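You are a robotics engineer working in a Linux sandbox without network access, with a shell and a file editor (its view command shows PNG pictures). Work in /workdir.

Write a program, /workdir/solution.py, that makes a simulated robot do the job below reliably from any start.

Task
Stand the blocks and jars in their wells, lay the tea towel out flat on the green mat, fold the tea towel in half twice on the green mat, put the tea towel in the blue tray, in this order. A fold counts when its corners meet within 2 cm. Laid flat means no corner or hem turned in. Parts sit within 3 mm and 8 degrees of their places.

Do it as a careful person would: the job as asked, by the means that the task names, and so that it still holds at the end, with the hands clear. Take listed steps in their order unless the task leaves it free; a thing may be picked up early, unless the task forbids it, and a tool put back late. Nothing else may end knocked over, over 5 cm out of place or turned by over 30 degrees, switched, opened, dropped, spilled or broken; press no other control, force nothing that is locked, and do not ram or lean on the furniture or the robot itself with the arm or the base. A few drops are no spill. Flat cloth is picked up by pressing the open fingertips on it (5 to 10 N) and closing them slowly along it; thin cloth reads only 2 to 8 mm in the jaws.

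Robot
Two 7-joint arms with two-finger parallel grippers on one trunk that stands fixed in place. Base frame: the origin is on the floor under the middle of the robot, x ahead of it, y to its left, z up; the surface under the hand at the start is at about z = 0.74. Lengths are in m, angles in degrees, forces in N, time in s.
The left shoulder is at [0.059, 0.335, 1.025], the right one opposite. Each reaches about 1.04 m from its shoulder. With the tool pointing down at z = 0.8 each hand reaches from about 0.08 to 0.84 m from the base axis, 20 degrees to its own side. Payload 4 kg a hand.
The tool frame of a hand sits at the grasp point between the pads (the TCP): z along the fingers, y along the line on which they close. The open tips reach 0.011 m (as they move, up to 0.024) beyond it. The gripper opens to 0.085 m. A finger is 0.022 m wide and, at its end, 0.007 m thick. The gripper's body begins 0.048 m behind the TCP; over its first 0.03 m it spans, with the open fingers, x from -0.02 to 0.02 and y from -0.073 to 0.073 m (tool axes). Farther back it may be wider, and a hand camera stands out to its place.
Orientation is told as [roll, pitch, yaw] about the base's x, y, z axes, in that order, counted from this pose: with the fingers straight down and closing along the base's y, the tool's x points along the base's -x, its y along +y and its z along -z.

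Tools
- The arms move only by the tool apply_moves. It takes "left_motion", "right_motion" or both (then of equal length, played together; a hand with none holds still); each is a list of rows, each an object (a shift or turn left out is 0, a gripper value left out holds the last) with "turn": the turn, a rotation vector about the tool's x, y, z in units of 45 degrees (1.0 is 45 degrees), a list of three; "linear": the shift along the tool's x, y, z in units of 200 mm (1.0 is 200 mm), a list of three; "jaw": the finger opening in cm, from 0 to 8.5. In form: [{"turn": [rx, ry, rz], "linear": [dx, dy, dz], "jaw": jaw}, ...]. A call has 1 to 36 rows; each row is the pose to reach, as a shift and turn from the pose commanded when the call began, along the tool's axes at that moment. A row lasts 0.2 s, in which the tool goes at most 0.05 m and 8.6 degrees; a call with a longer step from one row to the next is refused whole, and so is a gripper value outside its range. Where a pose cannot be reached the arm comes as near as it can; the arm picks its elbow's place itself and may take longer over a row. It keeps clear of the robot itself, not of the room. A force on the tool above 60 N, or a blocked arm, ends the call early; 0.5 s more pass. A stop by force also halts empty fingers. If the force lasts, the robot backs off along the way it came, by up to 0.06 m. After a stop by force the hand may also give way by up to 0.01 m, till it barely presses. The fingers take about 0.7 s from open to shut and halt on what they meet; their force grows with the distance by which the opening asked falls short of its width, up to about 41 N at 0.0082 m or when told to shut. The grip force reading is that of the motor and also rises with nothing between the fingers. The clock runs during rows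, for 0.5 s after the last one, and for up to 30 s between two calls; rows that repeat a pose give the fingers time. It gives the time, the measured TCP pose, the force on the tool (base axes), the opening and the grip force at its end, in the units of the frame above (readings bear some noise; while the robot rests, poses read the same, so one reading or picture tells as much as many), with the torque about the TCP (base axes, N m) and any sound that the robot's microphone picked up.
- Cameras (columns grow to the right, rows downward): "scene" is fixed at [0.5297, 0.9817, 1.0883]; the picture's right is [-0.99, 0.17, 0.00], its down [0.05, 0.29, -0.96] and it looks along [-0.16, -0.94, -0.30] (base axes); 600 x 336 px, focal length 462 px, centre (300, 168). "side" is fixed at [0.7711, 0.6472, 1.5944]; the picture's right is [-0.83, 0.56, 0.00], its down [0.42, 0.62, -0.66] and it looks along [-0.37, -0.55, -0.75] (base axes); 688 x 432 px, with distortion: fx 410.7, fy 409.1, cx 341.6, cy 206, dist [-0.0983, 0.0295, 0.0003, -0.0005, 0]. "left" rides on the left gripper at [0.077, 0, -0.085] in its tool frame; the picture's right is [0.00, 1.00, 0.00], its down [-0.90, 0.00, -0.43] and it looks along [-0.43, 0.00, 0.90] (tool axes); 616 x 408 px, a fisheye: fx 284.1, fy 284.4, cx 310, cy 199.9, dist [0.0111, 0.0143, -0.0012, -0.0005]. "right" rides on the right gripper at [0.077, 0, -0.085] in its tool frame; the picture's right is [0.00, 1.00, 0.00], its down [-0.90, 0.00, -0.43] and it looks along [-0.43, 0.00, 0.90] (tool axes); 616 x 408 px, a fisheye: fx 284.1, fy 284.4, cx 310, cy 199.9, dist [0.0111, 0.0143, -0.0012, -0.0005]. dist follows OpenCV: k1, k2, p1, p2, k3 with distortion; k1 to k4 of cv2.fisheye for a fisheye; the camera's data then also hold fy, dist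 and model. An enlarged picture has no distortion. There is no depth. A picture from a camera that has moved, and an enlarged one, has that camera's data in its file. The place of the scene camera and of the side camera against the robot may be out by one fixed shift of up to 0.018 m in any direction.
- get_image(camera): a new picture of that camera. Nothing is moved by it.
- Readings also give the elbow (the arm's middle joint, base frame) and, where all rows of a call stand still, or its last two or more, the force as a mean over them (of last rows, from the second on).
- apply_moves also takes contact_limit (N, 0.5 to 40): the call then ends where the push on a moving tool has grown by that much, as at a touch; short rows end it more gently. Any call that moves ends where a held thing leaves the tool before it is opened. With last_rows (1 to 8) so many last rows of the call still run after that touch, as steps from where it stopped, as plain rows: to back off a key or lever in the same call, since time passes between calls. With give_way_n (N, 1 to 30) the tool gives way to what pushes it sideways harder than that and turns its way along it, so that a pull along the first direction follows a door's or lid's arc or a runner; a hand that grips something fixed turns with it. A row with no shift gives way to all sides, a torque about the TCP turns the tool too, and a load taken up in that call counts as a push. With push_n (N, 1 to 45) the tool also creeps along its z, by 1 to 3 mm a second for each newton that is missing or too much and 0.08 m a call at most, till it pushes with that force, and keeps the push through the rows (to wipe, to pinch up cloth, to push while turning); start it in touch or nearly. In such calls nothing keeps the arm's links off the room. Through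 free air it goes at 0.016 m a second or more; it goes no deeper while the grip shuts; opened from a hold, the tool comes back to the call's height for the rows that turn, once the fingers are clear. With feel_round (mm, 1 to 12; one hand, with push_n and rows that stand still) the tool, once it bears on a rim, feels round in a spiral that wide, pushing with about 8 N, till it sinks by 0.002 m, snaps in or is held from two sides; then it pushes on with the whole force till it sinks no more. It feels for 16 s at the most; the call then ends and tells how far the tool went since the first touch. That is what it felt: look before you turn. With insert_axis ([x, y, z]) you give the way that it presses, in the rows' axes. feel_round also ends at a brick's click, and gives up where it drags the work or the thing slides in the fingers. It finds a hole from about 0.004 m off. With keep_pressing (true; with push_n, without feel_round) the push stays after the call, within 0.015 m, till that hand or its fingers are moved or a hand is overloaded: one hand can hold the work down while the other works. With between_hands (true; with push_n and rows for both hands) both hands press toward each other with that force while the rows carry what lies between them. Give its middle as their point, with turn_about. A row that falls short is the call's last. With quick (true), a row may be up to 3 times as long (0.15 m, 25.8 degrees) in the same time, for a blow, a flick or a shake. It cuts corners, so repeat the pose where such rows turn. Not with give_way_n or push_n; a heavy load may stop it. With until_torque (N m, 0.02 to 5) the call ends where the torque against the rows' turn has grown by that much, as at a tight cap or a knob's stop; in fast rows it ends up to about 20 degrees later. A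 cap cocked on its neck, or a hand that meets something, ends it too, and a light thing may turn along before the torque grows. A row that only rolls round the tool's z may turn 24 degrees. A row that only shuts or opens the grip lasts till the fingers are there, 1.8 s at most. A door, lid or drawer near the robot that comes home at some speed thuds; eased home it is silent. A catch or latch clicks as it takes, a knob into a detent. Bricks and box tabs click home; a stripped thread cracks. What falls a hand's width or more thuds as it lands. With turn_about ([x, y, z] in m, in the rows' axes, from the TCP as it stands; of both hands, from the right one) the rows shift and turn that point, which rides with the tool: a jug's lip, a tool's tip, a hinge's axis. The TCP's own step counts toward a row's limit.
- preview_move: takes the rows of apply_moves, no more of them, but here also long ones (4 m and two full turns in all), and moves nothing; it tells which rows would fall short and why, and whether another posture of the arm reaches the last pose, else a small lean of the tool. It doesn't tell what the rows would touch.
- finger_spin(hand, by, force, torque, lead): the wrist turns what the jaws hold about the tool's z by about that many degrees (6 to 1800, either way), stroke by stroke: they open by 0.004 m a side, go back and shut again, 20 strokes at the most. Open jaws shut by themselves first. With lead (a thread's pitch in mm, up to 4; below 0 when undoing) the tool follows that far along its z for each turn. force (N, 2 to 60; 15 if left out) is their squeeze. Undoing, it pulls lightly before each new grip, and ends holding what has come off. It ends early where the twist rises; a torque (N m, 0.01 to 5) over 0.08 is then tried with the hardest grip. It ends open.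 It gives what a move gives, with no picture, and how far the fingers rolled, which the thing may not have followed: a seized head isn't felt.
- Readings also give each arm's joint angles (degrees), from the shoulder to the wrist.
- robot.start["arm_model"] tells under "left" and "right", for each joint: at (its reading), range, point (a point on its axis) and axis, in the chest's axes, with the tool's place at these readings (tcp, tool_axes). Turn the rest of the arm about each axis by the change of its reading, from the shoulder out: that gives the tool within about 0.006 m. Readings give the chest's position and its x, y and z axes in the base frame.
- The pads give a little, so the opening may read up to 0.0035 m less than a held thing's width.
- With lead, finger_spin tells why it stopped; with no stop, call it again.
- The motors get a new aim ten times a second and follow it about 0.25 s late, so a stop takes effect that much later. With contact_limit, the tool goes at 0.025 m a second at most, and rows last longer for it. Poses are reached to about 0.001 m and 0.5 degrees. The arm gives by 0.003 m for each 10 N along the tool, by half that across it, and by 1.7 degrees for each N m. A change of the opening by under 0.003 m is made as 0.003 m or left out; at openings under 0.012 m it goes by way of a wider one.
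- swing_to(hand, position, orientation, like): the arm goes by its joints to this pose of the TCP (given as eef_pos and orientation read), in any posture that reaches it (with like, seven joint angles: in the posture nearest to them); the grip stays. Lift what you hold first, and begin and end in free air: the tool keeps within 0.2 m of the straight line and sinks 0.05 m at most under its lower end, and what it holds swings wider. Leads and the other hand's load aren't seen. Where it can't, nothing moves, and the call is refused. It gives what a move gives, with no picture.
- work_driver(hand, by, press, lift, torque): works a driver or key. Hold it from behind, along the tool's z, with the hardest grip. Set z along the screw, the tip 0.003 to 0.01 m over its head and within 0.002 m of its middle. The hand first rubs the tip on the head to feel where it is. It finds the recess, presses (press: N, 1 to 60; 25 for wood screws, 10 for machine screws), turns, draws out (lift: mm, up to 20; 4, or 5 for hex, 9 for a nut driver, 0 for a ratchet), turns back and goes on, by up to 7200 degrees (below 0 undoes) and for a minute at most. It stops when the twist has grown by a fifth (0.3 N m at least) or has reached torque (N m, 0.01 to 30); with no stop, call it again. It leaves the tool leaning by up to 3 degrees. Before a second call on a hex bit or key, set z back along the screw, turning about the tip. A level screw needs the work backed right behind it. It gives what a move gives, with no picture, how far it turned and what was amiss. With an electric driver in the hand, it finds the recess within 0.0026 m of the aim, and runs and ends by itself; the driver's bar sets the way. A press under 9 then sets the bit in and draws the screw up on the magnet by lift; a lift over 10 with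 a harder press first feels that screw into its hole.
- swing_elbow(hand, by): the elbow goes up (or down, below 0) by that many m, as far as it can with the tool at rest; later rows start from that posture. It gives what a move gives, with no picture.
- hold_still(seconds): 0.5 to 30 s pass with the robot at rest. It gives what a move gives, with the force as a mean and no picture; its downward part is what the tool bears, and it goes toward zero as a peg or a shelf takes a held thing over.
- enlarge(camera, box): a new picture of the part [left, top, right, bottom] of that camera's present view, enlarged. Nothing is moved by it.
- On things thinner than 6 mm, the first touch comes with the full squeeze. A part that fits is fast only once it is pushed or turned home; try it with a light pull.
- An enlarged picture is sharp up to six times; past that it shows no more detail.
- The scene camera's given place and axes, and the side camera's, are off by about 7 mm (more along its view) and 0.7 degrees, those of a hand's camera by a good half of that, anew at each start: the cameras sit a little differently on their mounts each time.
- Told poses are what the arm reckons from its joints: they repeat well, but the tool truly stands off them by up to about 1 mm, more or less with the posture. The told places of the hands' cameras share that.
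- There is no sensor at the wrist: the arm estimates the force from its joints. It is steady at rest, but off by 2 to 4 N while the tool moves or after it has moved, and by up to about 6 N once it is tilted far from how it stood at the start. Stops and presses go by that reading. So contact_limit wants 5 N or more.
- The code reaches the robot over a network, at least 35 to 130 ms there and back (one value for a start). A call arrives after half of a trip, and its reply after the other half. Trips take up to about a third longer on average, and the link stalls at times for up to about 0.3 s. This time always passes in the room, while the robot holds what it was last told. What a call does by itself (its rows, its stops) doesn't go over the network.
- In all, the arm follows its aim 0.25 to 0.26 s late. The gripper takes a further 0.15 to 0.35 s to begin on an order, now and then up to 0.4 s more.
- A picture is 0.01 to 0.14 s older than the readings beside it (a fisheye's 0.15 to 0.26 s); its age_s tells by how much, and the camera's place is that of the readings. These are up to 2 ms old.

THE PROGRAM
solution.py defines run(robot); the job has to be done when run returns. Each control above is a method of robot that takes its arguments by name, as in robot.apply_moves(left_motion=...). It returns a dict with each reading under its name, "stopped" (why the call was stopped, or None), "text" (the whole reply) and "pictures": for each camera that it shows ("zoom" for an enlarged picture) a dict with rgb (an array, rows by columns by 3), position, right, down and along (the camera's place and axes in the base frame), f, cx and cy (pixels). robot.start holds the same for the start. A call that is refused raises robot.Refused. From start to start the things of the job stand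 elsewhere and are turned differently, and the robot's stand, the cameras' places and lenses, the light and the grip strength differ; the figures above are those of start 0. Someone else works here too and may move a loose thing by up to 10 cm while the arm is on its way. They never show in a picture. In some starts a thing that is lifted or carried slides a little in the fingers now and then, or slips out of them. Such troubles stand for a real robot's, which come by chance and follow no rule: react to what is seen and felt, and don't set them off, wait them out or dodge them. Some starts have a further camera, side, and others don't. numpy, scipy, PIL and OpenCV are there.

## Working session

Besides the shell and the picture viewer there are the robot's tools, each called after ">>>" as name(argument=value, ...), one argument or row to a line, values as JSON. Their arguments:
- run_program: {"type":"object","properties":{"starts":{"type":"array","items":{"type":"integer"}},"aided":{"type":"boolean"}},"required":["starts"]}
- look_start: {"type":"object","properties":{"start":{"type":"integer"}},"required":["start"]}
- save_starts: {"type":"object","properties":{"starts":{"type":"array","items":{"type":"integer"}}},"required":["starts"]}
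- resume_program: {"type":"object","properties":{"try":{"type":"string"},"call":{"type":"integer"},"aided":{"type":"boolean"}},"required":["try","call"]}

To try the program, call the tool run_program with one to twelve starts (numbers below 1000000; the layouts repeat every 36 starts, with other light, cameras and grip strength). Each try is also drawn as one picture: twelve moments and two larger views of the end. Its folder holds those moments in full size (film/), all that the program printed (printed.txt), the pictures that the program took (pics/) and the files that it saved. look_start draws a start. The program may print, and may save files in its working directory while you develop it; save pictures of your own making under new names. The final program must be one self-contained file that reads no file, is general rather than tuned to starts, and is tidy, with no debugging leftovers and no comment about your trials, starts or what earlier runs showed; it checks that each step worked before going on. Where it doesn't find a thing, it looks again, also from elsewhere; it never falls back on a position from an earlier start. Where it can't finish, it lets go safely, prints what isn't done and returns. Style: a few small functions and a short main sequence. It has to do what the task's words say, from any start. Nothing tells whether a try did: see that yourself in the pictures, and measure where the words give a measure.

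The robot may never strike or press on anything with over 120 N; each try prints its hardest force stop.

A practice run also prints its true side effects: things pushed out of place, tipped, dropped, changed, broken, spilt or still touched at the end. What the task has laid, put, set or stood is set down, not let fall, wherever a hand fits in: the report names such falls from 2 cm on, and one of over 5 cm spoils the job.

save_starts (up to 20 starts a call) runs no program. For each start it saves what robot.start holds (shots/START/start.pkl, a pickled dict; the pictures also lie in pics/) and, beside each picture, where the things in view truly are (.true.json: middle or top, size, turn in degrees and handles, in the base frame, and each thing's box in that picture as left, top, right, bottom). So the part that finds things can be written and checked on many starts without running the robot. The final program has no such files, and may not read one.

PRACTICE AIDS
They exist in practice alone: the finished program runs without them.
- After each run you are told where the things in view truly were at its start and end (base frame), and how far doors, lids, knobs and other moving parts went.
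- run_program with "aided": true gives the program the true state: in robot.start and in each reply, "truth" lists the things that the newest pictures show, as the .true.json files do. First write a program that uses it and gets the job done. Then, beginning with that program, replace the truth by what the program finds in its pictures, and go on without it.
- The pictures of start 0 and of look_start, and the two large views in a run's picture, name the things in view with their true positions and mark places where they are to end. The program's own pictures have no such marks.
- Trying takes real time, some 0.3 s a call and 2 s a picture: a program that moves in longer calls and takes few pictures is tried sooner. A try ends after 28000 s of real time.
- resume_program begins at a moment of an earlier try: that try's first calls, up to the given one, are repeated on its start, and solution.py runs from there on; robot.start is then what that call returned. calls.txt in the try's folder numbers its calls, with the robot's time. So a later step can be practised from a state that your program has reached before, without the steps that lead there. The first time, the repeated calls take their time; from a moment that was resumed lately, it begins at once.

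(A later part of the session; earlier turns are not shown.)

>>> run_program(
  starts=[372,373,374,375,376,377,378,379,380,381,382,383],
)

```text
start 372: the program ran to its end; ended at 875 s after 392 calls; force stops 0; side effects: none; picture: runs/095_start372/film.png
truly, at the start (base frame, m): round printing block middle [0.418, 0.435, 0.769], turned -90.0 degrees; square printing block middle [0.274, 0.587, 0.764], turned 61.0 degrees; oblong printing block middle [0.437, 0.497, 0.769], turned -61.0 degrees; three-sided printing block middle [0.324, 0.419, 0.769], turned 106.0 degrees; six-sided printing block middle [0.405, 0.603, 0.765], turned 132.0 degrees; ink jar middle [0.368, 0.495, 0.77], turned -90.0 degrees; ink jar middle [0.315, 0.495, 0.77], turned -90.0 degrees; tea towel middle [0.504, 0.149, 0.762], its own corners [[0.54, 0.007, 0.741], [0.554, 0.171, 0.741], [0.4, 0.222, 0.741], [0.529, 0.178, 0.821]], 21% lying open; green mat top [0.453, 0.12, 0.74], turned -90.0 degrees; linen tray top [0.382, -0.324, 0.744], turned -91.0 degrees; printing block holder middle [0.548, 0.495, 0.758], turned -90.0 degrees; printing set board middle [0.463, 0.495, 0.748], turned -90.0 degrees
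truly, at the end (base frame, m): round printing block middle [0.501, 0.547, 0.775], turned -101.0 degrees; square printing block middle [0.501, 0.495, 0.775], turned 0.0 degrees; oblong printing block middle [0.507, 0.443, 0.775], turned -90.0 degrees; three-sided printing block middle [0.542, 0.535, 0.775], turned 150.0 degrees; six-sided printing block middle [0.55, 0.487, 0.775], turned 89.0 degrees; ink jar middle [0.599, 0.525, 0.776], turned -110.0 degrees; ink jar middle [0.599, 0.461, 0.776], turned -116.0 degrees; tea towel middle [0.377, -0.31, 0.747], its own corners [[0.308, -0.197, 0.751], [0.299, -0.202, 0.746], [0.297, -0.206, 0.746], [0.305, -0.204, 0.745]], 27% lying open; green mat top [0.453, 0.12, 0.74], turned -90.0 degrees; linen tray top [0.382, -0.324, 0.744], turned -91.0 degrees; printing set board middle [0.463, 0.495, 0.748], turned -90.0 degrees; printing block holder middle [0.548, 0.495, 0.758], turned -90.0 degrees; blue tray middle [0.382, -0.324, 0.755], turned -91.0 degrees; purple t-shirt middle [0.46, -0.78, 0.762], its own corners (two of the hem, then the upper outer ends) [[0.41, -0.803, 0.743], [0.464, -0.774, 0.742], [0.493, -0.842, 0.741], [0.416, -0.665, 0.741]], the middle of its top edge [0.506, -0.745, 0.742], 22% lying open
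Trying again: the round block does not go into its well.
Trying again: a part is not where it was seen.
Flattening the towel: pull.
Flattening the towel: slide.
The job is done.

start 373: the program ran to its end; ended at 1109 s after 506 calls; force stops 0; side effects: none; picture: runs/095_start373/film.png
truly, at the start (base frame, m): round printing block middle [0.468, 0.435, 0.769], turned -90.0 degrees; square printing block middle [0.378, 0.557, 0.769], turned -70.0 degrees; oblong printing block middle [0.473, 0.495, 0.769], turned -82.0 degrees; three-sided printing block middle [0.358, 0.422, 0.769], turned 108.0 degrees; six-sided printing block middle [0.45, 0.583, 0.769], turned 59.0 degrees; ink jar middle [0.418, 0.495, 0.77], turned -90.0 degrees; ink jar middle [0.365, 0.495, 0.77], turned -90.0 degrees; tea towel middle [0.472, 0.168, 0.759], its own corners [[0.498, 0.027, 0.741], [0.531, 0.187, 0.741], [0.402, 0.264, 0.741], [0.405, 0.152, 0.741]], 26% lying open; green mat top [0.503, 0.12, 0.74], turned -90.0 degrees; linen tray top [0.436, -0.293, 0.744], turned -87.0 degrees; printing set board middle [0.513, 0.495, 0.748], turned -90.0 degrees; printing block holder middle [0.598, 0.495, 0.758], turned -90.0 degrees
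truly, at the end (base frame, m): round printing block middle [0.55, 0.547, 0.775], turned -77.0 degrees; square printing block middle [0.55, 0.495, 0.775], turned -91.0 degrees; oblong printing block middle [0.556, 0.443, 0.775], turned -90.0 degrees; three-sided printing block middle [0.591, 0.536, 0.775], turned 150.0 degrees; six-sided printing block middle [0.6, 0.487, 0.775], turned 30.0 degrees; ink jar middle [0.648, 0.525, 0.776], turned -107.0 degrees; ink jar middle [0.648, 0.461, 0.776], turned -100.0 degrees; tea towel middle [0.432, -0.279, 0.752], its own corners [[0.355, -0.192, 0.758], [0.352, -0.186, 0.755], [0.35, -0.186, 0.749], [0.359, -0.182, 0.745]], 21% lying open; green mat top [0.503, 0.12, 0.74], turned -90.0 degrees; linen tray top [0.436, -0.294, 0.744], turned -87.0 degrees; printing set board middle [0.513, 0.495, 0.748], turned -90.0 degrees; blue tray middle [0.436, -0.294, 0.755], turned -87.0 degrees; printing block holder middle [0.598, 0.495, 0.758], turned -90.0 degrees; purple t-shirt middle [0.51, -0.78, 0.762], its own corners (two of the hem, then the upper outer ends) [[0.459, -0.803, 0.743], [0.514, -0.774, 0.742], [0.542, -0.842, 0.741], [0.466, -0.665, 0.741]], the middle of its top edge [0.555, -0.745, 0.742], 22% lying open
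Flattening the towel: pull.
Flattening the towel: turn.
Flattening the towel: relay.
Flattening the towel: slide.
Flattening the towel: wipe.
Flattening the towel: turn.
Flattening the towel: relay.
Flattening the towel: slide.
The job is done.

start 374: the program ran to its end; ended at 1949 s after 682 calls; force stops 0; side effects: none; picture: runs/095_start374/film.png
truly, at the start (base frame, m): round printing block middle [0.423, 0.314, 0.769], turned 28.0 degrees; square printing block middle [0.329, 0.481, 0.766], turned 59.0 degrees; oblong printing block middle [0.473, 0.395, 0.769], turned -82.0 degrees; three-sided printing block middle [0.353, 0.309, 0.769], turned -16.0 degrees; six-sided printing block middle [0.44, 0.486, 0.769], turned -167.0 degrees; ink jar middle [0.418, 0.395, 0.77], turned -90.0 degrees; ink jar middle [0.364, 0.355, 0.77], turned -179.0 degrees; tea towel middle [0.572, 0.043, 0.761], its own corners [[0.609, -0.079, 0.741], [0.633, 0.045, 0.742], [0.479, 0.109, 0.741], [0.534, -0.009, 0.745]], 21% lying open; green mat top [0.503, 0.02, 0.74], turned -90.0 degrees; linen tray top [0.431, -0.384, 0.744], turned -88.0 degrees; printing set board middle [0.513, 0.395, 0.748], turned -90.0 degrees; printing block holder middle [0.598, 0.395, 0.758], turned -90.0 degrees
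truly, at the end (base frame, m): round printing block middle [0.442, 0.316, 0.763], turned 118.0 degrees; square printing block middle [0.55, 0.394, 0.775], turned 0.0 degrees; oblong printing block middle [0.557, 0.342, 0.775], turned -91.0 degrees; three-sided printing block middle [0.592, 0.445, 0.775], turned 29.0 degrees; six-sided printing block middle [0.6, 0.386, 0.775], turned 150.0 degrees; ink jar middle [0.503, 0.379, 0.761], turned 11.0 degrees; ink jar middle [0.648, 0.424, 0.776], turned 176.0 degrees; tea towel middle [0.572, 0.043, 0.761], its own corners [[0.609, -0.079, 0.741], [0.633, 0.045, 0.742], [0.479, 0.109, 0.741], [0.534, -0.009, 0.745]], 21% lying open; green mat top [0.503, 0.02, 0.74], turned -90.0 degrees; linen tray top [0.431, -0.384, 0.744], turned -88.0 degrees; blue tray middle [0.431, -0.384, 0.755], turned -88.0 degrees; printing set board middle [0.513, 0.395, 0.748], turned -90.0 degrees; printing block holder middle [0.598, 0.394, 0.758], turned -90.0 degrees
Trying again: the round block does not go into its well.
Trying again: the round block does not go into its well.
Trying again: the arm did not arrive (stopped in row 14 (left hand): the held thing left the tool; the commanded pose is now the measured one).
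Trying again: the arm did not arrive (stopped in row 9 (left hand): the held thing left the tool; the commanded pose is now the measured one).
Trying again: a part is not where it was seen.
Trying again: a part is not where it was seen.
Trying again: no way was found to move the ink jar.
Trying again: no way was found to move the round block.
Trying again: no way was found to move the ink jar.
Trying again: no way was found to move the round block.
Trying again: no way was found to move the ink jar.
Trying again: no way was found to move the round block.
Trying again: a part is not where it was seen.
Trying again: no way was found to move the ink jar.
Trying again: no way was found to move the ink jar.
Trying again: no way was found to move the round block.
Trying again: a part is not where it was seen.
Trying again: no way was found to move the ink jar.
Trying again: a part is not where it was seen.
Trying again: a part is not where it was seen.
Trying again: no way was found to move the ink jar.
Trying again: no way was found to move the round block.
Trying again: no way was found to move the ink jar.
Trying again: no way was found to move the round block.
Trying again: no way was found to move the ink jar.
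Trying again: no way was found to move the round block.
Trying again: no way was found to move the ink jar.
Trying again: no way was found to move the round block.
Trying again: a part is not where it was seen.
Trying again: no way was found to move the ink jar.
Trying again: no way was found to move the ink jar.
Trying again: no way was found to move the round block.
Trying again: a part is not where it was seen.
Trying again: no way was found to move the ink jar.
Trying again: a part is not where it was seen.
Trying again: a part is not where it was seen.
Not done: seating the blocks and jars and folding the towel and putting it in the tray, since not in a well: round block, ink jar.

start 375: the program ran to its end; ended at 892 s after 395 calls; force stops 0; side effects: none; picture: runs/095_start375/film.png
truly, at the start (base frame, m): round printing block middle [0.5, 0.284, 0.764], turned 21.0 degrees; square printing block middle [0.416, 0.444, 0.769], turned -115.0 degrees; oblong printing block middle [0.515, 0.35, 0.769], turned -172.0 degrees; three-sided printing block middle [0.432, 0.341, 0.769], turned -40.0 degrees; six-sided printing block middle [0.513, 0.457, 0.769], turned -78.0 degrees; ink jar middle [0.468, 0.395, 0.77], turned -90.0 degrees; ink jar middle [0.415, 0.395, 0.77], turned -90.0 degrees; tea towel middle [0.596, 0.033, 0.759], its own corners [[0.633, -0.105, 0.741], [0.656, 0.031, 0.742], [0.518, 0.104, 0.741], [0.507, 0.021, 0.741]], 23% lying open; green mat top [0.553, 0.02, 0.74], turned -90.0 degrees; linen tray top [0.482, -0.386, 0.744], turned -92.0 degrees; printing set board middle [0.563, 0.395, 0.748], turned -90.0 degrees; printing block holder middle [0.648, 0.395, 0.758], turned -90.0 degrees
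truly, at the end (base frame, m): round printing block middle [0.6, 0.447, 0.775], turned 57.0 degrees; square printing block middle [0.6, 0.395, 0.775], turned 179.0 degrees; oblong printing block middle [0.607, 0.343, 0.775], turned -90.0 degrees; three-sided printing block middle [0.65, 0.441, 0.775], turned -90.0 degrees; six-sided printing block middle [0.651, 0.387, 0.775], turned -91.0 degrees; ink jar middle [0.699, 0.425, 0.776], turned -77.0 degrees; ink jar middle [0.699, 0.36, 0.776], turned -143.0 degrees; tea towel middle [0.479, -0.391, 0.747], its own corners [[0.413, -0.283, 0.755], [0.405, -0.281, 0.753], [0.405, -0.28, 0.748], [0.415, -0.277, 0.745]], 27% lying open; green mat top [0.553, 0.02, 0.74], turned -90.0 degrees; linen tray top [0.482, -0.386, 0.744], turned -92.0 degrees; blue tray middle [0.482, -0.386, 0.755], turned -92.0 degrees; printing set board middle [0.563, 0.395, 0.748], turned -90.0 degrees; printing block holder middle [0.648, 0.395, 0.758], turned -90.0 degrees
Trying again: the three-sided block has moved.
Trying again: a part is not where it was seen.
Flattening the towel: pull.
Flattening the towel: slide.
The job is done.

start 376: the program ran to its end; ended at 1716 s after 800 calls; force stops 0; side effects: none; picture: runs/095_start376/film.png
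truly, at the start (base frame, m): round printing block middle [0.475, 0.491, 0.769], turned -81.0 degrees; square printing block middle [0.403, 0.628, 0.769], turned -108.0 degrees; oblong printing block middle [0.348, 0.457, 0.769], turned -177.0 degrees; three-sided printing block middle [0.422, 0.412, 0.757], turned 19.0 degrees; six-sided printing block middle [0.463, 0.654, 0.764], turned 179.0 degrees; ink jar middle [0.418, 0.545, 0.77], turned -90.0 degrees; ink jar middle [0.374, 0.554, 0.77], turned -52.0 degrees; tea towel middle [0.507, 0.167, 0.76], its own corners [[0.562, 0.039, 0.741], [0.575, 0.169, 0.742], [0.415, 0.23, 0.741], [0.438, 0.101, 0.743]], 27% lying open; green mat top [0.503, 0.17, 0.74], turned -90.0 degrees; linen tray top [0.437, -0.28, 0.744], turned -94.0 degrees; printing set board middle [0.513, 0.545, 0.748], turned -90.0 degrees; printing block holder middle [0.598, 0.545, 0.758], turned -90.0 degrees
truly, at the end (base frame, m): round printing block middle [0.55, 0.598, 0.775], turned -79.0 degrees; square printing block middle [0.55, 0.546, 0.775], turned -90.0 degrees; oblong printing block middle [0.557, 0.494, 0.775], turned 90.0 degrees; three-sided printing block middle [0.593, 0.586, 0.775], turned 150.0 degrees; six-sided printing block middle [0.601, 0.538, 0.775], turned 150.0 degrees; ink jar middle [0.649, 0.576, 0.776], turned -101.0 degrees; ink jar middle [0.649, 0.512, 0.776], turned -82.0 degrees; tea towel middle [0.435, -0.281, 0.748], its own corners [[0.376, -0.164, 0.76], [0.365, -0.17, 0.759], [0.359, -0.169, 0.745], [0.379, -0.188, 0.746]], 26% lying open; green mat top [0.503, 0.17, 0.74], turned -90.0 degrees; linen tray top [0.437, -0.28, 0.744], turned -94.0 degrees; printing set board middle [0.513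, 0.545, 0.748], turned -90.0 degrees; blue tray middle [0.437, -0.28, 0.755], turned -94.0 degrees; printing block holder middle [0.599, 0.546, 0.758], turned -90.0 degrees; purple t-shirt middle [0.51, -0.73, 0.762], its own corners (two of the hem, then the upper outer ends) [[0.459, -0.753, 0.743], [0.514, -0.724, 0.742], [0.542, -0.792, 0.741], [0.466, -0.615, 0.741]], the middle of its top edge [0.555, -0.695, 0.742], 22% lying open
Trying again: the round block does not go into its well.
Trying again: the ink jar does not go into its well.
Flattening the towel: pull.
Flattening the towel: pull.
Flattening the towel: slide.
Flattening the towel: wipe.
Trying again: the corners of a fold do not meet.
Flattening the towel: pull.
Trying again: the towel is not in view.
Flattening the towel: pull.
Trying again: the towel is not in view.
Flattening the towel: pull.
Flattening the towel: pull.
Flattening the towel: pull.
Flattening the towel: relay.
Flattening the towel: slide.
Flattening the towel: slide.
Flattening the towel: slide.
The job is done.

start 377: the program ran to its end; ended at 830 s after 373 calls; force stops 0; side effects: none; picture: runs/095_start377/film.png
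truly, at the start (base frame, m): round printing block middle [0.368, 0.435, 0.769], turned -90.0 degrees; square printing block middle [0.281, 0.608, 0.764], turned -23.0 degrees; oblong printing block middle [0.373, 0.495, 0.769], turned -82.0 degrees; three-sided printing block middle [0.282, 0.441, 0.769], turned -40.0 degrees; six-sided printing block middle [0.309, 0.545, 0.769], turned 17.0 degrees; ink jar middle [0.318, 0.495, 0.77], turned -90.0 degrees; ink jar middle [0.265, 0.495, 0.77], turned -90.0 degrees; tea towel middle [0.387, 0.172, 0.761], its own corners [[0.442, 0.038, 0.741], [0.441, 0.197, 0.741], [0.3, 0.243, 0.741], [0.38, 0.101, 0.799]], 22% lying open; green mat top [0.403, 0.12, 0.74], turned -90.0 degrees; linen tray top [0.354, -0.228, 0.744], turned -90.0 degrees; printing block holder middle [0.498, 0.495, 0.758], turned -90.0 degrees; printing set board middle [0.413, 0.495, 0.748], turned -90.0 degrees; blue tray middle [0.354, -0.228, 0.755], turned -90.0 degrees
truly, at the end (base frame, m): round printing block middle [0.451, 0.547, 0.775], turned -79.0 degrees; square printing block middle [0.45, 0.496, 0.775], turned -90.0 degrees; oblong printing block middle [0.457, 0.443, 0.775], turned -89.0 degrees; three-sided printing block middle [0.502, 0.54, 0.775], turned -90.0 degrees; six-sided printing block middle [0.5, 0.488, 0.775], turned -30.0 degrees; ink jar middle [0.549, 0.525, 0.776], turned -110.0 degrees; ink jar middle [0.549, 0.46, 0.776], turned -115.0 degrees; tea towel middle [0.347, -0.219, 0.748], its own corners [[0.278, -0.104, 0.749], [0.268, -0.112, 0.747], [0.269, -0.113, 0.745], [0.277, -0.112, 0.745]], 26% lying open; green mat top [0.403, 0.12, 0.74], turned -90.0 degrees; linen tray top [0.354, -0.228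, 0.744], turned -90.0 degrees; printing block holder middle [0.499, 0.495, 0.758], turned -90.0 degrees; printing set board middle [0.413, 0.495, 0.748], turned -90.0 degrees; blue tray middle [0.354, -0.228, 0.755], turned -90.0 degrees; purple t-shirt middle [0.41, -0.78, 0.762], its own corners (two of the hem, then the upper outer ends) [[0.359, -0.803, 0.743], [0.414, -0.774, 0.742], [0.442, -0.842, 0.741], [0.366, -0.665, 0.741]], the middle of its top edge [0.455, -0.745, 0.742], 22% lying open
Trying again: a part is not where it was seen.
Flattening the towel: pull.
Flattening the towel: slide.
The job is done.

start 378: the program ran to its end; ended at 879 s after 392 calls; force stops 0; side effects: none; picture: runs/095_start378/film.png
truly, at the start (base frame, m): round printing block middle [0.488, 0.503, 0.769], turned -69.0 degrees; square printing block middle [0.343, 0.528, 0.769], turned -13.0 degrees; oblong printing block middle [0.473, 0.445, 0.769], turned -82.0 degrees; three-sided printing block middle [0.356, 0.394, 0.769], turned -141.0 degrees; six-sided printing block middle [0.412, 0.525, 0.769], turned 98.0 degrees; ink jar middle [0.418, 0.445, 0.77], turned -90.0 degrees; ink jar middle [0.365, 0.445, 0.77], turned -90.0 degrees; tea towel middle [0.559, 0.137, 0.761], its own corners [[0.6, 0.008, 0.741], [0.614, 0.161, 0.741], [0.466, 0.215, 0.741], [0.486, 0.079, 0.741]], 22% lying open; green mat top [0.503, 0.07, 0.74], turned -90.0 degrees; linen tray top [0.44, -0.357, 0.744], turned -92.0 degrees; printing set board middle [0.513, 0.445, 0.748], turned -90.0 degrees; printing block holder middle [0.598, 0.445, 0.758], turned -90.0 degrees
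truly, at the end (base frame, m): round printing block middle [0.549, 0.497, 0.775], turned -57.0 degrees; square printing block middle [0.549, 0.446, 0.775], turned 1.0 degrees; oblong printing block middle [0.556, 0.394, 0.775], turned -90.0 degrees; three-sided printing block middle [0.601, 0.489, 0.775], turned -90.0 degrees; six-sided printing block middle [0.6, 0.437, 0.775], turned 89.0 degrees; ink jar middle [0.648, 0.476, 0.776], turned -84.0 degrees; ink jar middle [0.649, 0.41, 0.776], turned -113.0 degrees; tea towel middle [0.438, -0.369, 0.747], its own corners [[0.369, -0.255, 0.758], [0.357, -0.264, 0.749], [0.357, -0.266, 0.747], [0.364, -0.265, 0.745]], 27% lying open; green mat top [0.503, 0.07, 0.74], turned -90.0 degrees; linen tray top [0.44, -0.357, 0.744], turned -92.0 degrees; blue tray middle [0.44, -0.357, 0.755], turned -92.0 degrees; printing set board middle [0.513, 0.445, 0.748], turned -90.0 degrees; printing block holder middle [0.598, 0.445, 0.758], turned -90.0 degrees
Trying again: the ink jar does not go into its well.
Flattening the towel: pull.
Flattening the towel: slide.
Flattening the towel: slide.
The job is done.

start 379: the program ran to its end; ended at 1128 s after 541 calls; force stops 0; side effects: none; picture: runs/095_start379/film.png
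truly, at the start (base frame, m): round printing block middle [0.488, 0.386, 0.769], turned -3.0 degrees; square printing block middle [0.39, 0.5, 0.769], turned 48.0 degrees; oblong printing block middle [0.473, 0.445, 0.769], turned -82.0 degrees; three-sided printing block middle [0.346, 0.377, 0.769], turned -146.0 degrees; six-sided printing block middle [0.463, 0.507, 0.769], turned -78.0 degrees; ink jar middle [0.401, 0.378, 0.77], turned 86.0 degrees; ink jar middle [0.365, 0.445, 0.77], turned -90.0 degrees; tea towel middle [0.578, 0.092, 0.759], its own corners [[0.598, -0.037, 0.741], [0.636, 0.117, 0.741], [0.501, 0.181, 0.741], [0.587, 0.007, 0.765]], 23% lying open; green mat top [0.503, 0.07, 0.74], turned -90.0 degrees; linen tray top [0.434, -0.306, 0.744], turned -92.0 degrees; printing set board middle [0.513, 0.445, 0.748], turned -90.0 degrees; printing block holder middle [0.598, 0.445, 0.758], turned -90.0 degrees; blue tray middle [0.434, -0.306, 0.755], turned -92.0 degrees
truly, at the end (base frame, m): round printing block middle [0.55, 0.496, 0.775], turned 13.0 degrees; square printing block middle [0.55, 0.444, 0.775], turned 0.0 degrees; oblong printing block middle [0.556, 0.392, 0.775], turned -89.0 degrees; three-sided printing block middle [0.6, 0.491, 0.775], turned -90.0 degrees; six-sided printing block middle [0.6, 0.437, 0.775], turned -90.0 degrees; ink jar middle [0.648, 0.474, 0.776], turned 105.0 degrees; ink jar middle [0.648, 0.409, 0.776], turned -107.0 degrees; tea towel middle [0.433, -0.274, 0.749], its own corners [[0.371, -0.168, 0.753], [0.357, -0.168, 0.761], [0.371, -0.167, 0.747], [0.371, -0.167, 0.745]], 26% lying open; green mat top [0.503, 0.07, 0.74], turned -90.0 degrees; linen tray top [0.434, -0.305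, 0.744], turned -92.0 degrees; blue tray middle [0.434, -0.305, 0.755], turned -92.0 degrees; printing set board middle [0.513, 0.445, 0.748], turned -90.0 degrees; printing block holder middle [0.598, 0.445, 0.758], turned -90.0 degrees
Flattening the towel: pull.
Flattening the towel: pull.
Flattening the towel: slide.
Flattening the towel: slide.
Flattening the towel: turn.
Flattening the towel: relay.
Flattening the towel: slide.
Flattening the towel: slide.
Flattening the towel: turn.
Flattening the towel: relay.
Flattening the towel: slide.
Flattening the towel: wipe.
Flattening the towel: slide.
The job is done.

start 380: the program ran to its end; ended at 895 s after 403 calls; force stops 0; side effects: none; picture: runs/095_start380/film.png
truly, at the start (base frame, m): round printing block middle [0.486, 0.458, 0.769], turned -57.0 degrees; square printing block middle [0.432, 0.592, 0.769], turned 25.0 degrees; oblong printing block middle [0.523, 0.545, 0.769], turned -82.0 degrees; three-sided printing block middle [0.397, 0.46, 0.769], turned 138.0 degrees; six-sided printing block middle [0.53, 0.629, 0.769], turned 46.0 degrees; ink jar middle [0.468, 0.545, 0.77], turned -90.0 degrees; ink jar middle [0.415, 0.545, 0.77], turned -90.0 degrees; tea towel middle [0.491, 0.238, 0.759], its own corners [[0.515, 0.113, 0.741], [0.545, 0.267, 0.741], [0.414, 0.316, 0.741], [0.433, 0.179, 0.741]], 27% lying open; green mat top [0.553, 0.17, 0.74], turned -90.0 degrees; linen tray top [0.477, -0.268, 0.744], turned -88.0 degrees; printing set board middle [0.563, 0.545, 0.748], turned -90.0 degrees; printing block holder middle [0.648, 0.545, 0.758], turned -90.0 degrees; blue tray middle [0.477, -0.268, 0.755], turned -88.0 degrees
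truly, at the end (base frame, m): round printing block middle [0.601, 0.598, 0.775], turned -57.0 degrees; square printing block middle [0.601, 0.546, 0.775], turned -1.0 degrees; oblong printing block middle [0.607, 0.494, 0.775], turned -90.0 degrees; three-sided printing block middle [0.642, 0.587, 0.775], turned 150.0 degrees; six-sided printing block middle [0.65, 0.538, 0.775], turned 30.0 degrees; ink jar middle [0.699, 0.576, 0.776], turned -92.0 degrees; ink jar middle [0.699, 0.511, 0.776], turned -94.0 degrees; tea towel middle [0.473, -0.259, 0.747], its own corners [[0.386, -0.159, 0.747], [0.398, -0.153, 0.745], [0.401, -0.156, 0.756], [0.396, -0.156, 0.764]], 27% lying open; green mat top [0.553, 0.17, 0.74], turned -90.0 degrees; linen tray top [0.477, -0.268, 0.744], turned -88.0 degrees; printing set board middle [0.563, 0.545, 0.748], turned -90.0 degrees; blue tray middle [0.477, -0.268, 0.755], turned -88.0 degrees; printing block holder middle [0.648, 0.546, 0.758], turned -90.0 degrees; purple t-shirt middle [0.56, -0.73, 0.762], its own corners (two of the hem, then the upper outer ends) [[0.509, -0.753, 0.743], [0.564, -0.724, 0.742], [0.592, -0.792, 0.741], [0.516, -0.615, 0.741]], the middle of its top edge [0.605, -0.695, 0.742], 22% lying open
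Flattening the towel: pull.
Flattening the towel: pull.
Flattening the towel: relay.
Flattening the towel: slide.
The job is done.

start 381: the program ran to its end; ended at 1569 s after 730 calls; force stops 0; side effects: none; picture: runs/095_start381/film.png
truly, at the start (base frame, m): round printing block middle [0.568, 0.485, 0.769], turned -90.0 degrees; square printing block middle [0.512, 0.585, 0.769], turned 87.0 degrees; oblong printing block middle [0.573, 0.545, 0.769], turned -82.0 degrees; three-sided printing block middle [0.461, 0.44, 0.767], turned -54.0 degrees; six-sided printing block middle [0.575, 0.593, 0.769], turned 27.0 degrees; ink jar middle [0.495, 0.661, 0.752], turned -2.0 degrees; ink jar middle [0.45, 0.551, 0.77], turned 56.0 degrees; tea towel middle [0.679, 0.187, 0.76], its own corners [[0.734, 0.057, 0.741], [0.743, 0.19, 0.742], [0.584, 0.252, 0.741], [0.664, 0.104, 0.785]], 23% lying open; green mat top [0.603, 0.17, 0.74], turned -90.0 degrees; linen tray top [0.533, -0.201, 0.744], turned -90.0 degrees; printing set board middle [0.613, 0.545, 0.748], turned -90.0 degrees; printing block holder middle [0.698, 0.545, 0.758], turned -90.0 degrees; blue tray middle [0.533, -0.201, 0.755], turned -90.0 degrees
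truly, at the end (base frame, m): round printing block middle [0.65, 0.597, 0.775], turned -78.0 degrees; square printing block middle [0.65, 0.545, 0.775], turned 89.0 degrees; oblong printing block middle [0.657, 0.493, 0.775], turned -90.0 degrees; three-sided printing block middle [0.701, 0.591, 0.775], turned -90.0 degrees; six-sided printing block middle [0.701, 0.537, 0.775], turned 30.0 degrees; ink jar middle [0.749, 0.51, 0.776], turned -77.0 degrees; ink jar middle [0.749, 0.575, 0.776], turned 49.0 degrees; tea towel middle [0.533, -0.187, 0.748], its own corners [[0.463, -0.073, 0.75], [0.451, -0.079, 0.75], [0.452, -0.083, 0.747], [0.458, -0.083, 0.745]], 27% lying open; green mat top [0.603, 0.17, 0.74], turned -90.0 degrees; linen tray top [0.533, -0.201, 0.744], turned -90.0 degrees; printing set board middle [0.613, 0.545, 0.748], turned -90.0 degrees; blue tray middle [0.533, -0.201, 0.755], turned -90.0 degrees; printing block holder middle [0.698, 0.545, 0.758], turned -90.0 degrees; purple t-shirt middle [0.61, -0.73, 0.762], its own corners (two of the hem, then the upper outer ends) [[0.559, -0.753, 0.743], [0.614, -0.724, 0.742], [0.642, -0.792, 0.741], [0.566, -0.615, 0.741]], the middle of its top edge [0.655, -0.695, 0.742], 22% lying open
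Trying again: the oblong block does not go into its well.
Flattening the towel: pull.
Flattening the towel: lay.
Flattening the towel: slide.
Flattening the towel: wipe.
Flattening the towel: turn.
Flattening the towel: relay.
Flattening the towel: slide.
Flattening the towel: slide.
Flattening the towel: turn.
Flattening the towel: wipe.
Flattening the towel: relay.
Flattening the towel: turn.
Flattening the towel: wipe.
Flattening the towel: wipe.
Flattening the towel: relay.
Flattening the towel: slide.
Flattening the towel: slide.
Flattening the towel: turn.
Flattening the towel: relay.
Flattening the towel: slide.
Flattening the towel: slide.
Flattening the towel: slide.
The job is done.

start 382: the program ran to its end; ended at 2022 s after 934 calls; force stops 0; side effects: none; picture: runs/095_start382/film.png
truly, at the start (base frame, m): round printing block middle [0.568, 0.335, 0.769], turned -90.0 degrees; square printing block middle [0.516, 0.38, 0.769], turned -60.0 degrees; oblong printing block middle [0.573, 0.395, 0.769], turned -82.0 degrees; three-sided printing block middle [0.449, 0.316, 0.769], turned 36.0 degrees; six-sided printing block middle [0.584, 0.504, 0.765], turned -136.0 degrees; ink jar middle [0.572, 0.436, 0.77], turned 118.0 degrees; ink jar middle [0.465, 0.395, 0.77], turned -90.0 degrees; tea towel middle [0.67, 0.123, 0.76], its own corners [[0.652, -0.009, 0.741], [0.728, 0.104, 0.742], [0.623, 0.228, 0.741], [0.599, 0.097, 0.741]], 24% lying open; green mat top [0.603, 0.02, 0.74], turned -90.0 degrees; linen tray top [0.535, -0.434, 0.744], turned -86.0 degrees; printing set board middle [0.613, 0.395, 0.748], turned -90.0 degrees; printing block holder middle [0.698, 0.395, 0.758], turned -90.0 degrees
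truly, at the end (base frame, m): round printing block middle [0.65, 0.447, 0.775], turned -78.0 degrees; square printing block middle [0.65, 0.395, 0.775], turned -90.0 degrees; oblong printing block middle [0.656, 0.342, 0.775], turned -90.0 degrees; three-sided printing block middle [0.693, 0.444, 0.775], turned 30.0 degrees; six-sided printing block middle [0.7, 0.387, 0.775], turned -150.0 degrees; ink jar middle [0.749, 0.425, 0.776], turned 111.0 degrees; ink jar middle [0.749, 0.36, 0.776], turned -83.0 degrees; tea towel middle [0.538, -0.45, 0.75], its own corners [[0.457, -0.341, 0.755], [0.428, -0.379, 0.745], [0.448, -0.368, 0.747], [0.445, -0.369, 0.745]], 27% lying open; green mat top [0.603, 0.02, 0.74], turned -90.0 degrees; linen tray top [0.535, -0.434, 0.744], turned -86.0 degrees; blue tray middle [0.535, -0.434, 0.755], turned -86.0 degrees; printing set board middle [0.613, 0.395, 0.748], turned -90.0 degrees; printing block holder middle [0.698, 0.395, 0.758], turned -90.0 degrees
Trying again: the round block does not go into its well.
Flattening the towel: pull.
Flattening the towel: lay.
Flattening the towel: turn.
Flattening the towel: lay.
Flattening the towel: slide.
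Flattening the towel: wipe.
Flattening the towel: turn.
Flattening the towel: relay.
Flattening the towel: slide.
Flattening the towel: slide.
Trying again: the towel does not lie folded in the tray.
Flattening the towel: pull.
Flattening the towel: pull.
Trying again: the towel does not hang out.
Flattening the towel: pull.
Trying again: the towel does not hang out.
Flattening the towel: pull.
Flattening the towel: pull.
Flattening the towel: slide.
Flattening the towel: wipe.
Flattening the towel: slide.
Flattening the towel: turn.
Flattening the towel: relay.
Flattening the towel: slide.
Flattening the towel: slide.
Not done: folding the towel and putting it in the tray, since the towel does not lie folded in the tray.

start 383: the program ran to its end; ended at 917 s after 430 calls; force stops 0; side effects: none; picture: runs/095_start383/film.png
truly, at the start (base frame, m): round printing block middle [0.368, 0.435, 0.769], turned -90.0 degrees; square printing block middle [0.276, 0.58, 0.769], turned 23.0 degrees; oblong printing block middle [0.373, 0.495, 0.769], turned -82.0 degrees; three-sided printing block middle [0.233, 0.419, 0.768], turned -23.0 degrees; six-sided printing block middle [0.386, 0.545, 0.769], turned -14.0 degrees; ink jar middle [0.311, 0.517, 0.77], turned -2.0 degrees; ink jar middle [0.265, 0.495, 0.77], turned -90.0 degrees; tea towel middle [0.428, 0.126, 0.759], its own corners [[0.47, -0.011, 0.741], [0.478, 0.138, 0.741], [0.351, 0.213, 0.741], [0.388, 0.072, 0.741]], 23% lying open; green mat top [0.403, 0.12, 0.74], turned -90.0 degrees; linen tray top [0.34, -0.299, 0.744], turned -87.0 degrees; printing block holder middle [0.498, 0.495, 0.758], turned -90.0 degrees; printing set board middle [0.413, 0.495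, 0.748], turned -90.0 degrees; blue tray middle [0.34, -0.299, 0.755], turned -87.0 degrees
truly, at the end (base frame, m): round printing block middle [0.45, 0.548, 0.775], turned -79.0 degrees; square printing block middle [0.449, 0.495, 0.775], turned -1.0 degrees; oblong printing block middle [0.455, 0.444, 0.775], turned -92.0 degrees; three-sided printing block middle [0.501, 0.541, 0.775], turned -90.0 degrees; six-sided printing block middle [0.5, 0.488, 0.775], turned -30.0 degrees; ink jar middle [0.548, 0.526, 0.776], turned -7.0 degrees; ink jar middle [0.548, 0.461, 0.776], turned -98.0 degrees; tea towel middle [0.337, -0.285, 0.747], its own corners [[0.263, -0.179, 0.758], [0.252, -0.182, 0.756], [0.25, -0.186, 0.75], [0.26, -0.187, 0.746]], 27% lying open; green mat top [0.403, 0.12, 0.74], turned -90.0 degrees; linen tray top [0.34, -0.299, 0.744], turned -87.0 degrees; printing block holder middle [0.498, 0.496, 0.758], turned -90.0 degrees; printing set board middle [0.413, 0.495, 0.748], turned -90.0 degrees; blue tray middle [0.34, -0.299, 0.755], turned -87.0 degrees; purple t-shirt middle [0.41, -0.78, 0.762], its own corners (two of the hem, then the upper outer ends) [[0.36, -0.803, 0.743], [0.414, -0.774, 0.742], [0.443, -0.842, 0.741], [0.366, -0.665, 0.741]], the middle of its top edge [0.456, -0.745, 0.742], 22% lying open
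Trying again: the oblong block does not go into its well.
Trying again: the three-sided block does not go into its well.
Flattening the towel: pull.
Flattening the towel: slide.
Flattening the towel: slide.
The job is done.
```

```bash
cd /workdir && ls runs/095_start374/ && ls runs/095_start374/pics | wc -l && sed -n 1,140p runs/095_start374/calls.txt | cut -c1-160
```

```text
calls.txt
film
film.png
pics
printed.txt
solution.py
562
1 7.0 s swing_to
2 13.9 s swing_to
3 13.9 s enlarge
4 15.4 s swing_to
5 15.5 s enlarge
6 20.2 s swing_to
7 20.2 s enlarge
8 22.8 s swing_to
9 23.5 s apply_moves
10 23.6 s enlarge
11 28.9 s swing_to
12 29.6 s apply_moves
13 29.6 s enlarge
14 34.9 s swing_to
15 35.7 s apply_moves
16 35.7 s enlarge
17 37.5 s swing_to
18 37.5 s enlarge
19 51.7 s swing_to
20 51.8 s enlarge
21 59.1 s swing_to
22 62.2 s swing_to
23 62.3 s enlarge
24 63.5 s swing_to
25 63.5 s enlarge
26 68.8 s swing_to
27 68.9 s enlarge
28 72.1 s swing_to
29 73.9 s swing_to
30 74.0 s enlarge
31 80.0 s swing_to
32 80.0 s enlarge
33 85.2 s swing_to
34 85.3 s enlarge
35 90.5 s swing_to
36 90.5 s enlarge
37 92.6 s swing_to
38 92.7 s enlarge
39 97.8 s swing_to
40 97.8 s enlarge
41 102.9 s swing_to
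42 102.9 s enlarge
43 108.4 s swing_to
44 108.5 s enlarge
45 130.8 s swing_to
46 130.8 s enlarge
47 136.0 s swing_to
48 136.1 s enlarge
49 141.3 s swing_to
50 141.4 s enlarge
51 154.7 s swing_to
52 156.1 s apply_moves
53 156.1 s enlarge
54 156.9 s apply_moves
55 158.5 s apply_moves
56 160.0 s apply_moves
57 163.2 s apply_moves
58 163.2 s enlarge
59 164.6 s apply_moves
60 169.2 s apply_moves
61 169.9 s apply_moves
62 171.2 s apply_moves
63 172.4 s apply_moves
64 173.3 s apply_moves
65 177.8 s swing_to
66 179.1 s apply_moves
67 179.1 s enlarge
68 184.3 s swing_to
69 184.3 s enlarge
70 189.5 s swing_to
71 189.5 s enlarge
72 200.1 s swing_to
73 201.5 s apply_moves
74 201.6 s enlarge
75 202.4 s apply_moves
76 204.1 s apply_moves
77 205.7 s apply_moves
78 208.1 s apply_moves
79 208.1 s enlarge
80 209.5 s apply_moves
81 213.7 s apply_moves
82 214.4 s apply_moves
83 215.8 s apply_moves
84 216.9 s apply_moves
85 217.9 s apply_moves
86 223.0 s swing_to
87 224.3 s apply_moves
88 224.3 s enlarge
89 229.5 s swing_to
90 229.5 s enlarge
91 234.8 s swing_to
92 234.8 s enlarge
93 245.3 s swing_to
94 246.7 s apply_moves
95 246.7 s enlarge
96 247.6 s apply_moves
97 249.1 s apply_moves
98 250.7 s apply_moves
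99 253.8 s apply_moves
100 253.9 s enlarge
101 255.3 s apply_moves
102 258.1 s apply_moves
103 259.2 s apply_moves
104 261.2 s apply_moves
105 262.3 s apply_moves
106 264.2 s apply_moves
107 265.4 s apply_moves
108 267.3 s apply_moves
109 268.4 s apply_moves
110 270.3 s apply_moves
111 271.4 s apply_moves
112 273.4 s apply_moves
113 274.6 s apply_moves
114 276.7 s apply_moves
115 280.0 s apply_moves
116 281.2 s apply_moves
117 284.7 s apply_moves
118 285.5 s apply_moves
119 286.8 s apply_moves
120 287.7 s apply_moves
121 288.8 s apply_moves
122 293.3 s swing_to
123 294.8 s apply_moves
124 294.8 s enlarge
125 300.1 s swing_to
126 300.1 s enlarge
127 305.3 s swing_to
128 305.3 s enlarge
129 314.5 s swing_to
130 315.9 s apply_moves
131 316.0 s enlarge
132 316.8 s apply_moves
133 318.3 s apply_moves
134 319.7 s apply_moves
135 322.9 s apply_moves
136 322.9 s enlarge
137 324.3 s apply_moves
138 327.2 s apply_moves
139 328.3 s apply_moves
140 330.6 s apply_moves
```

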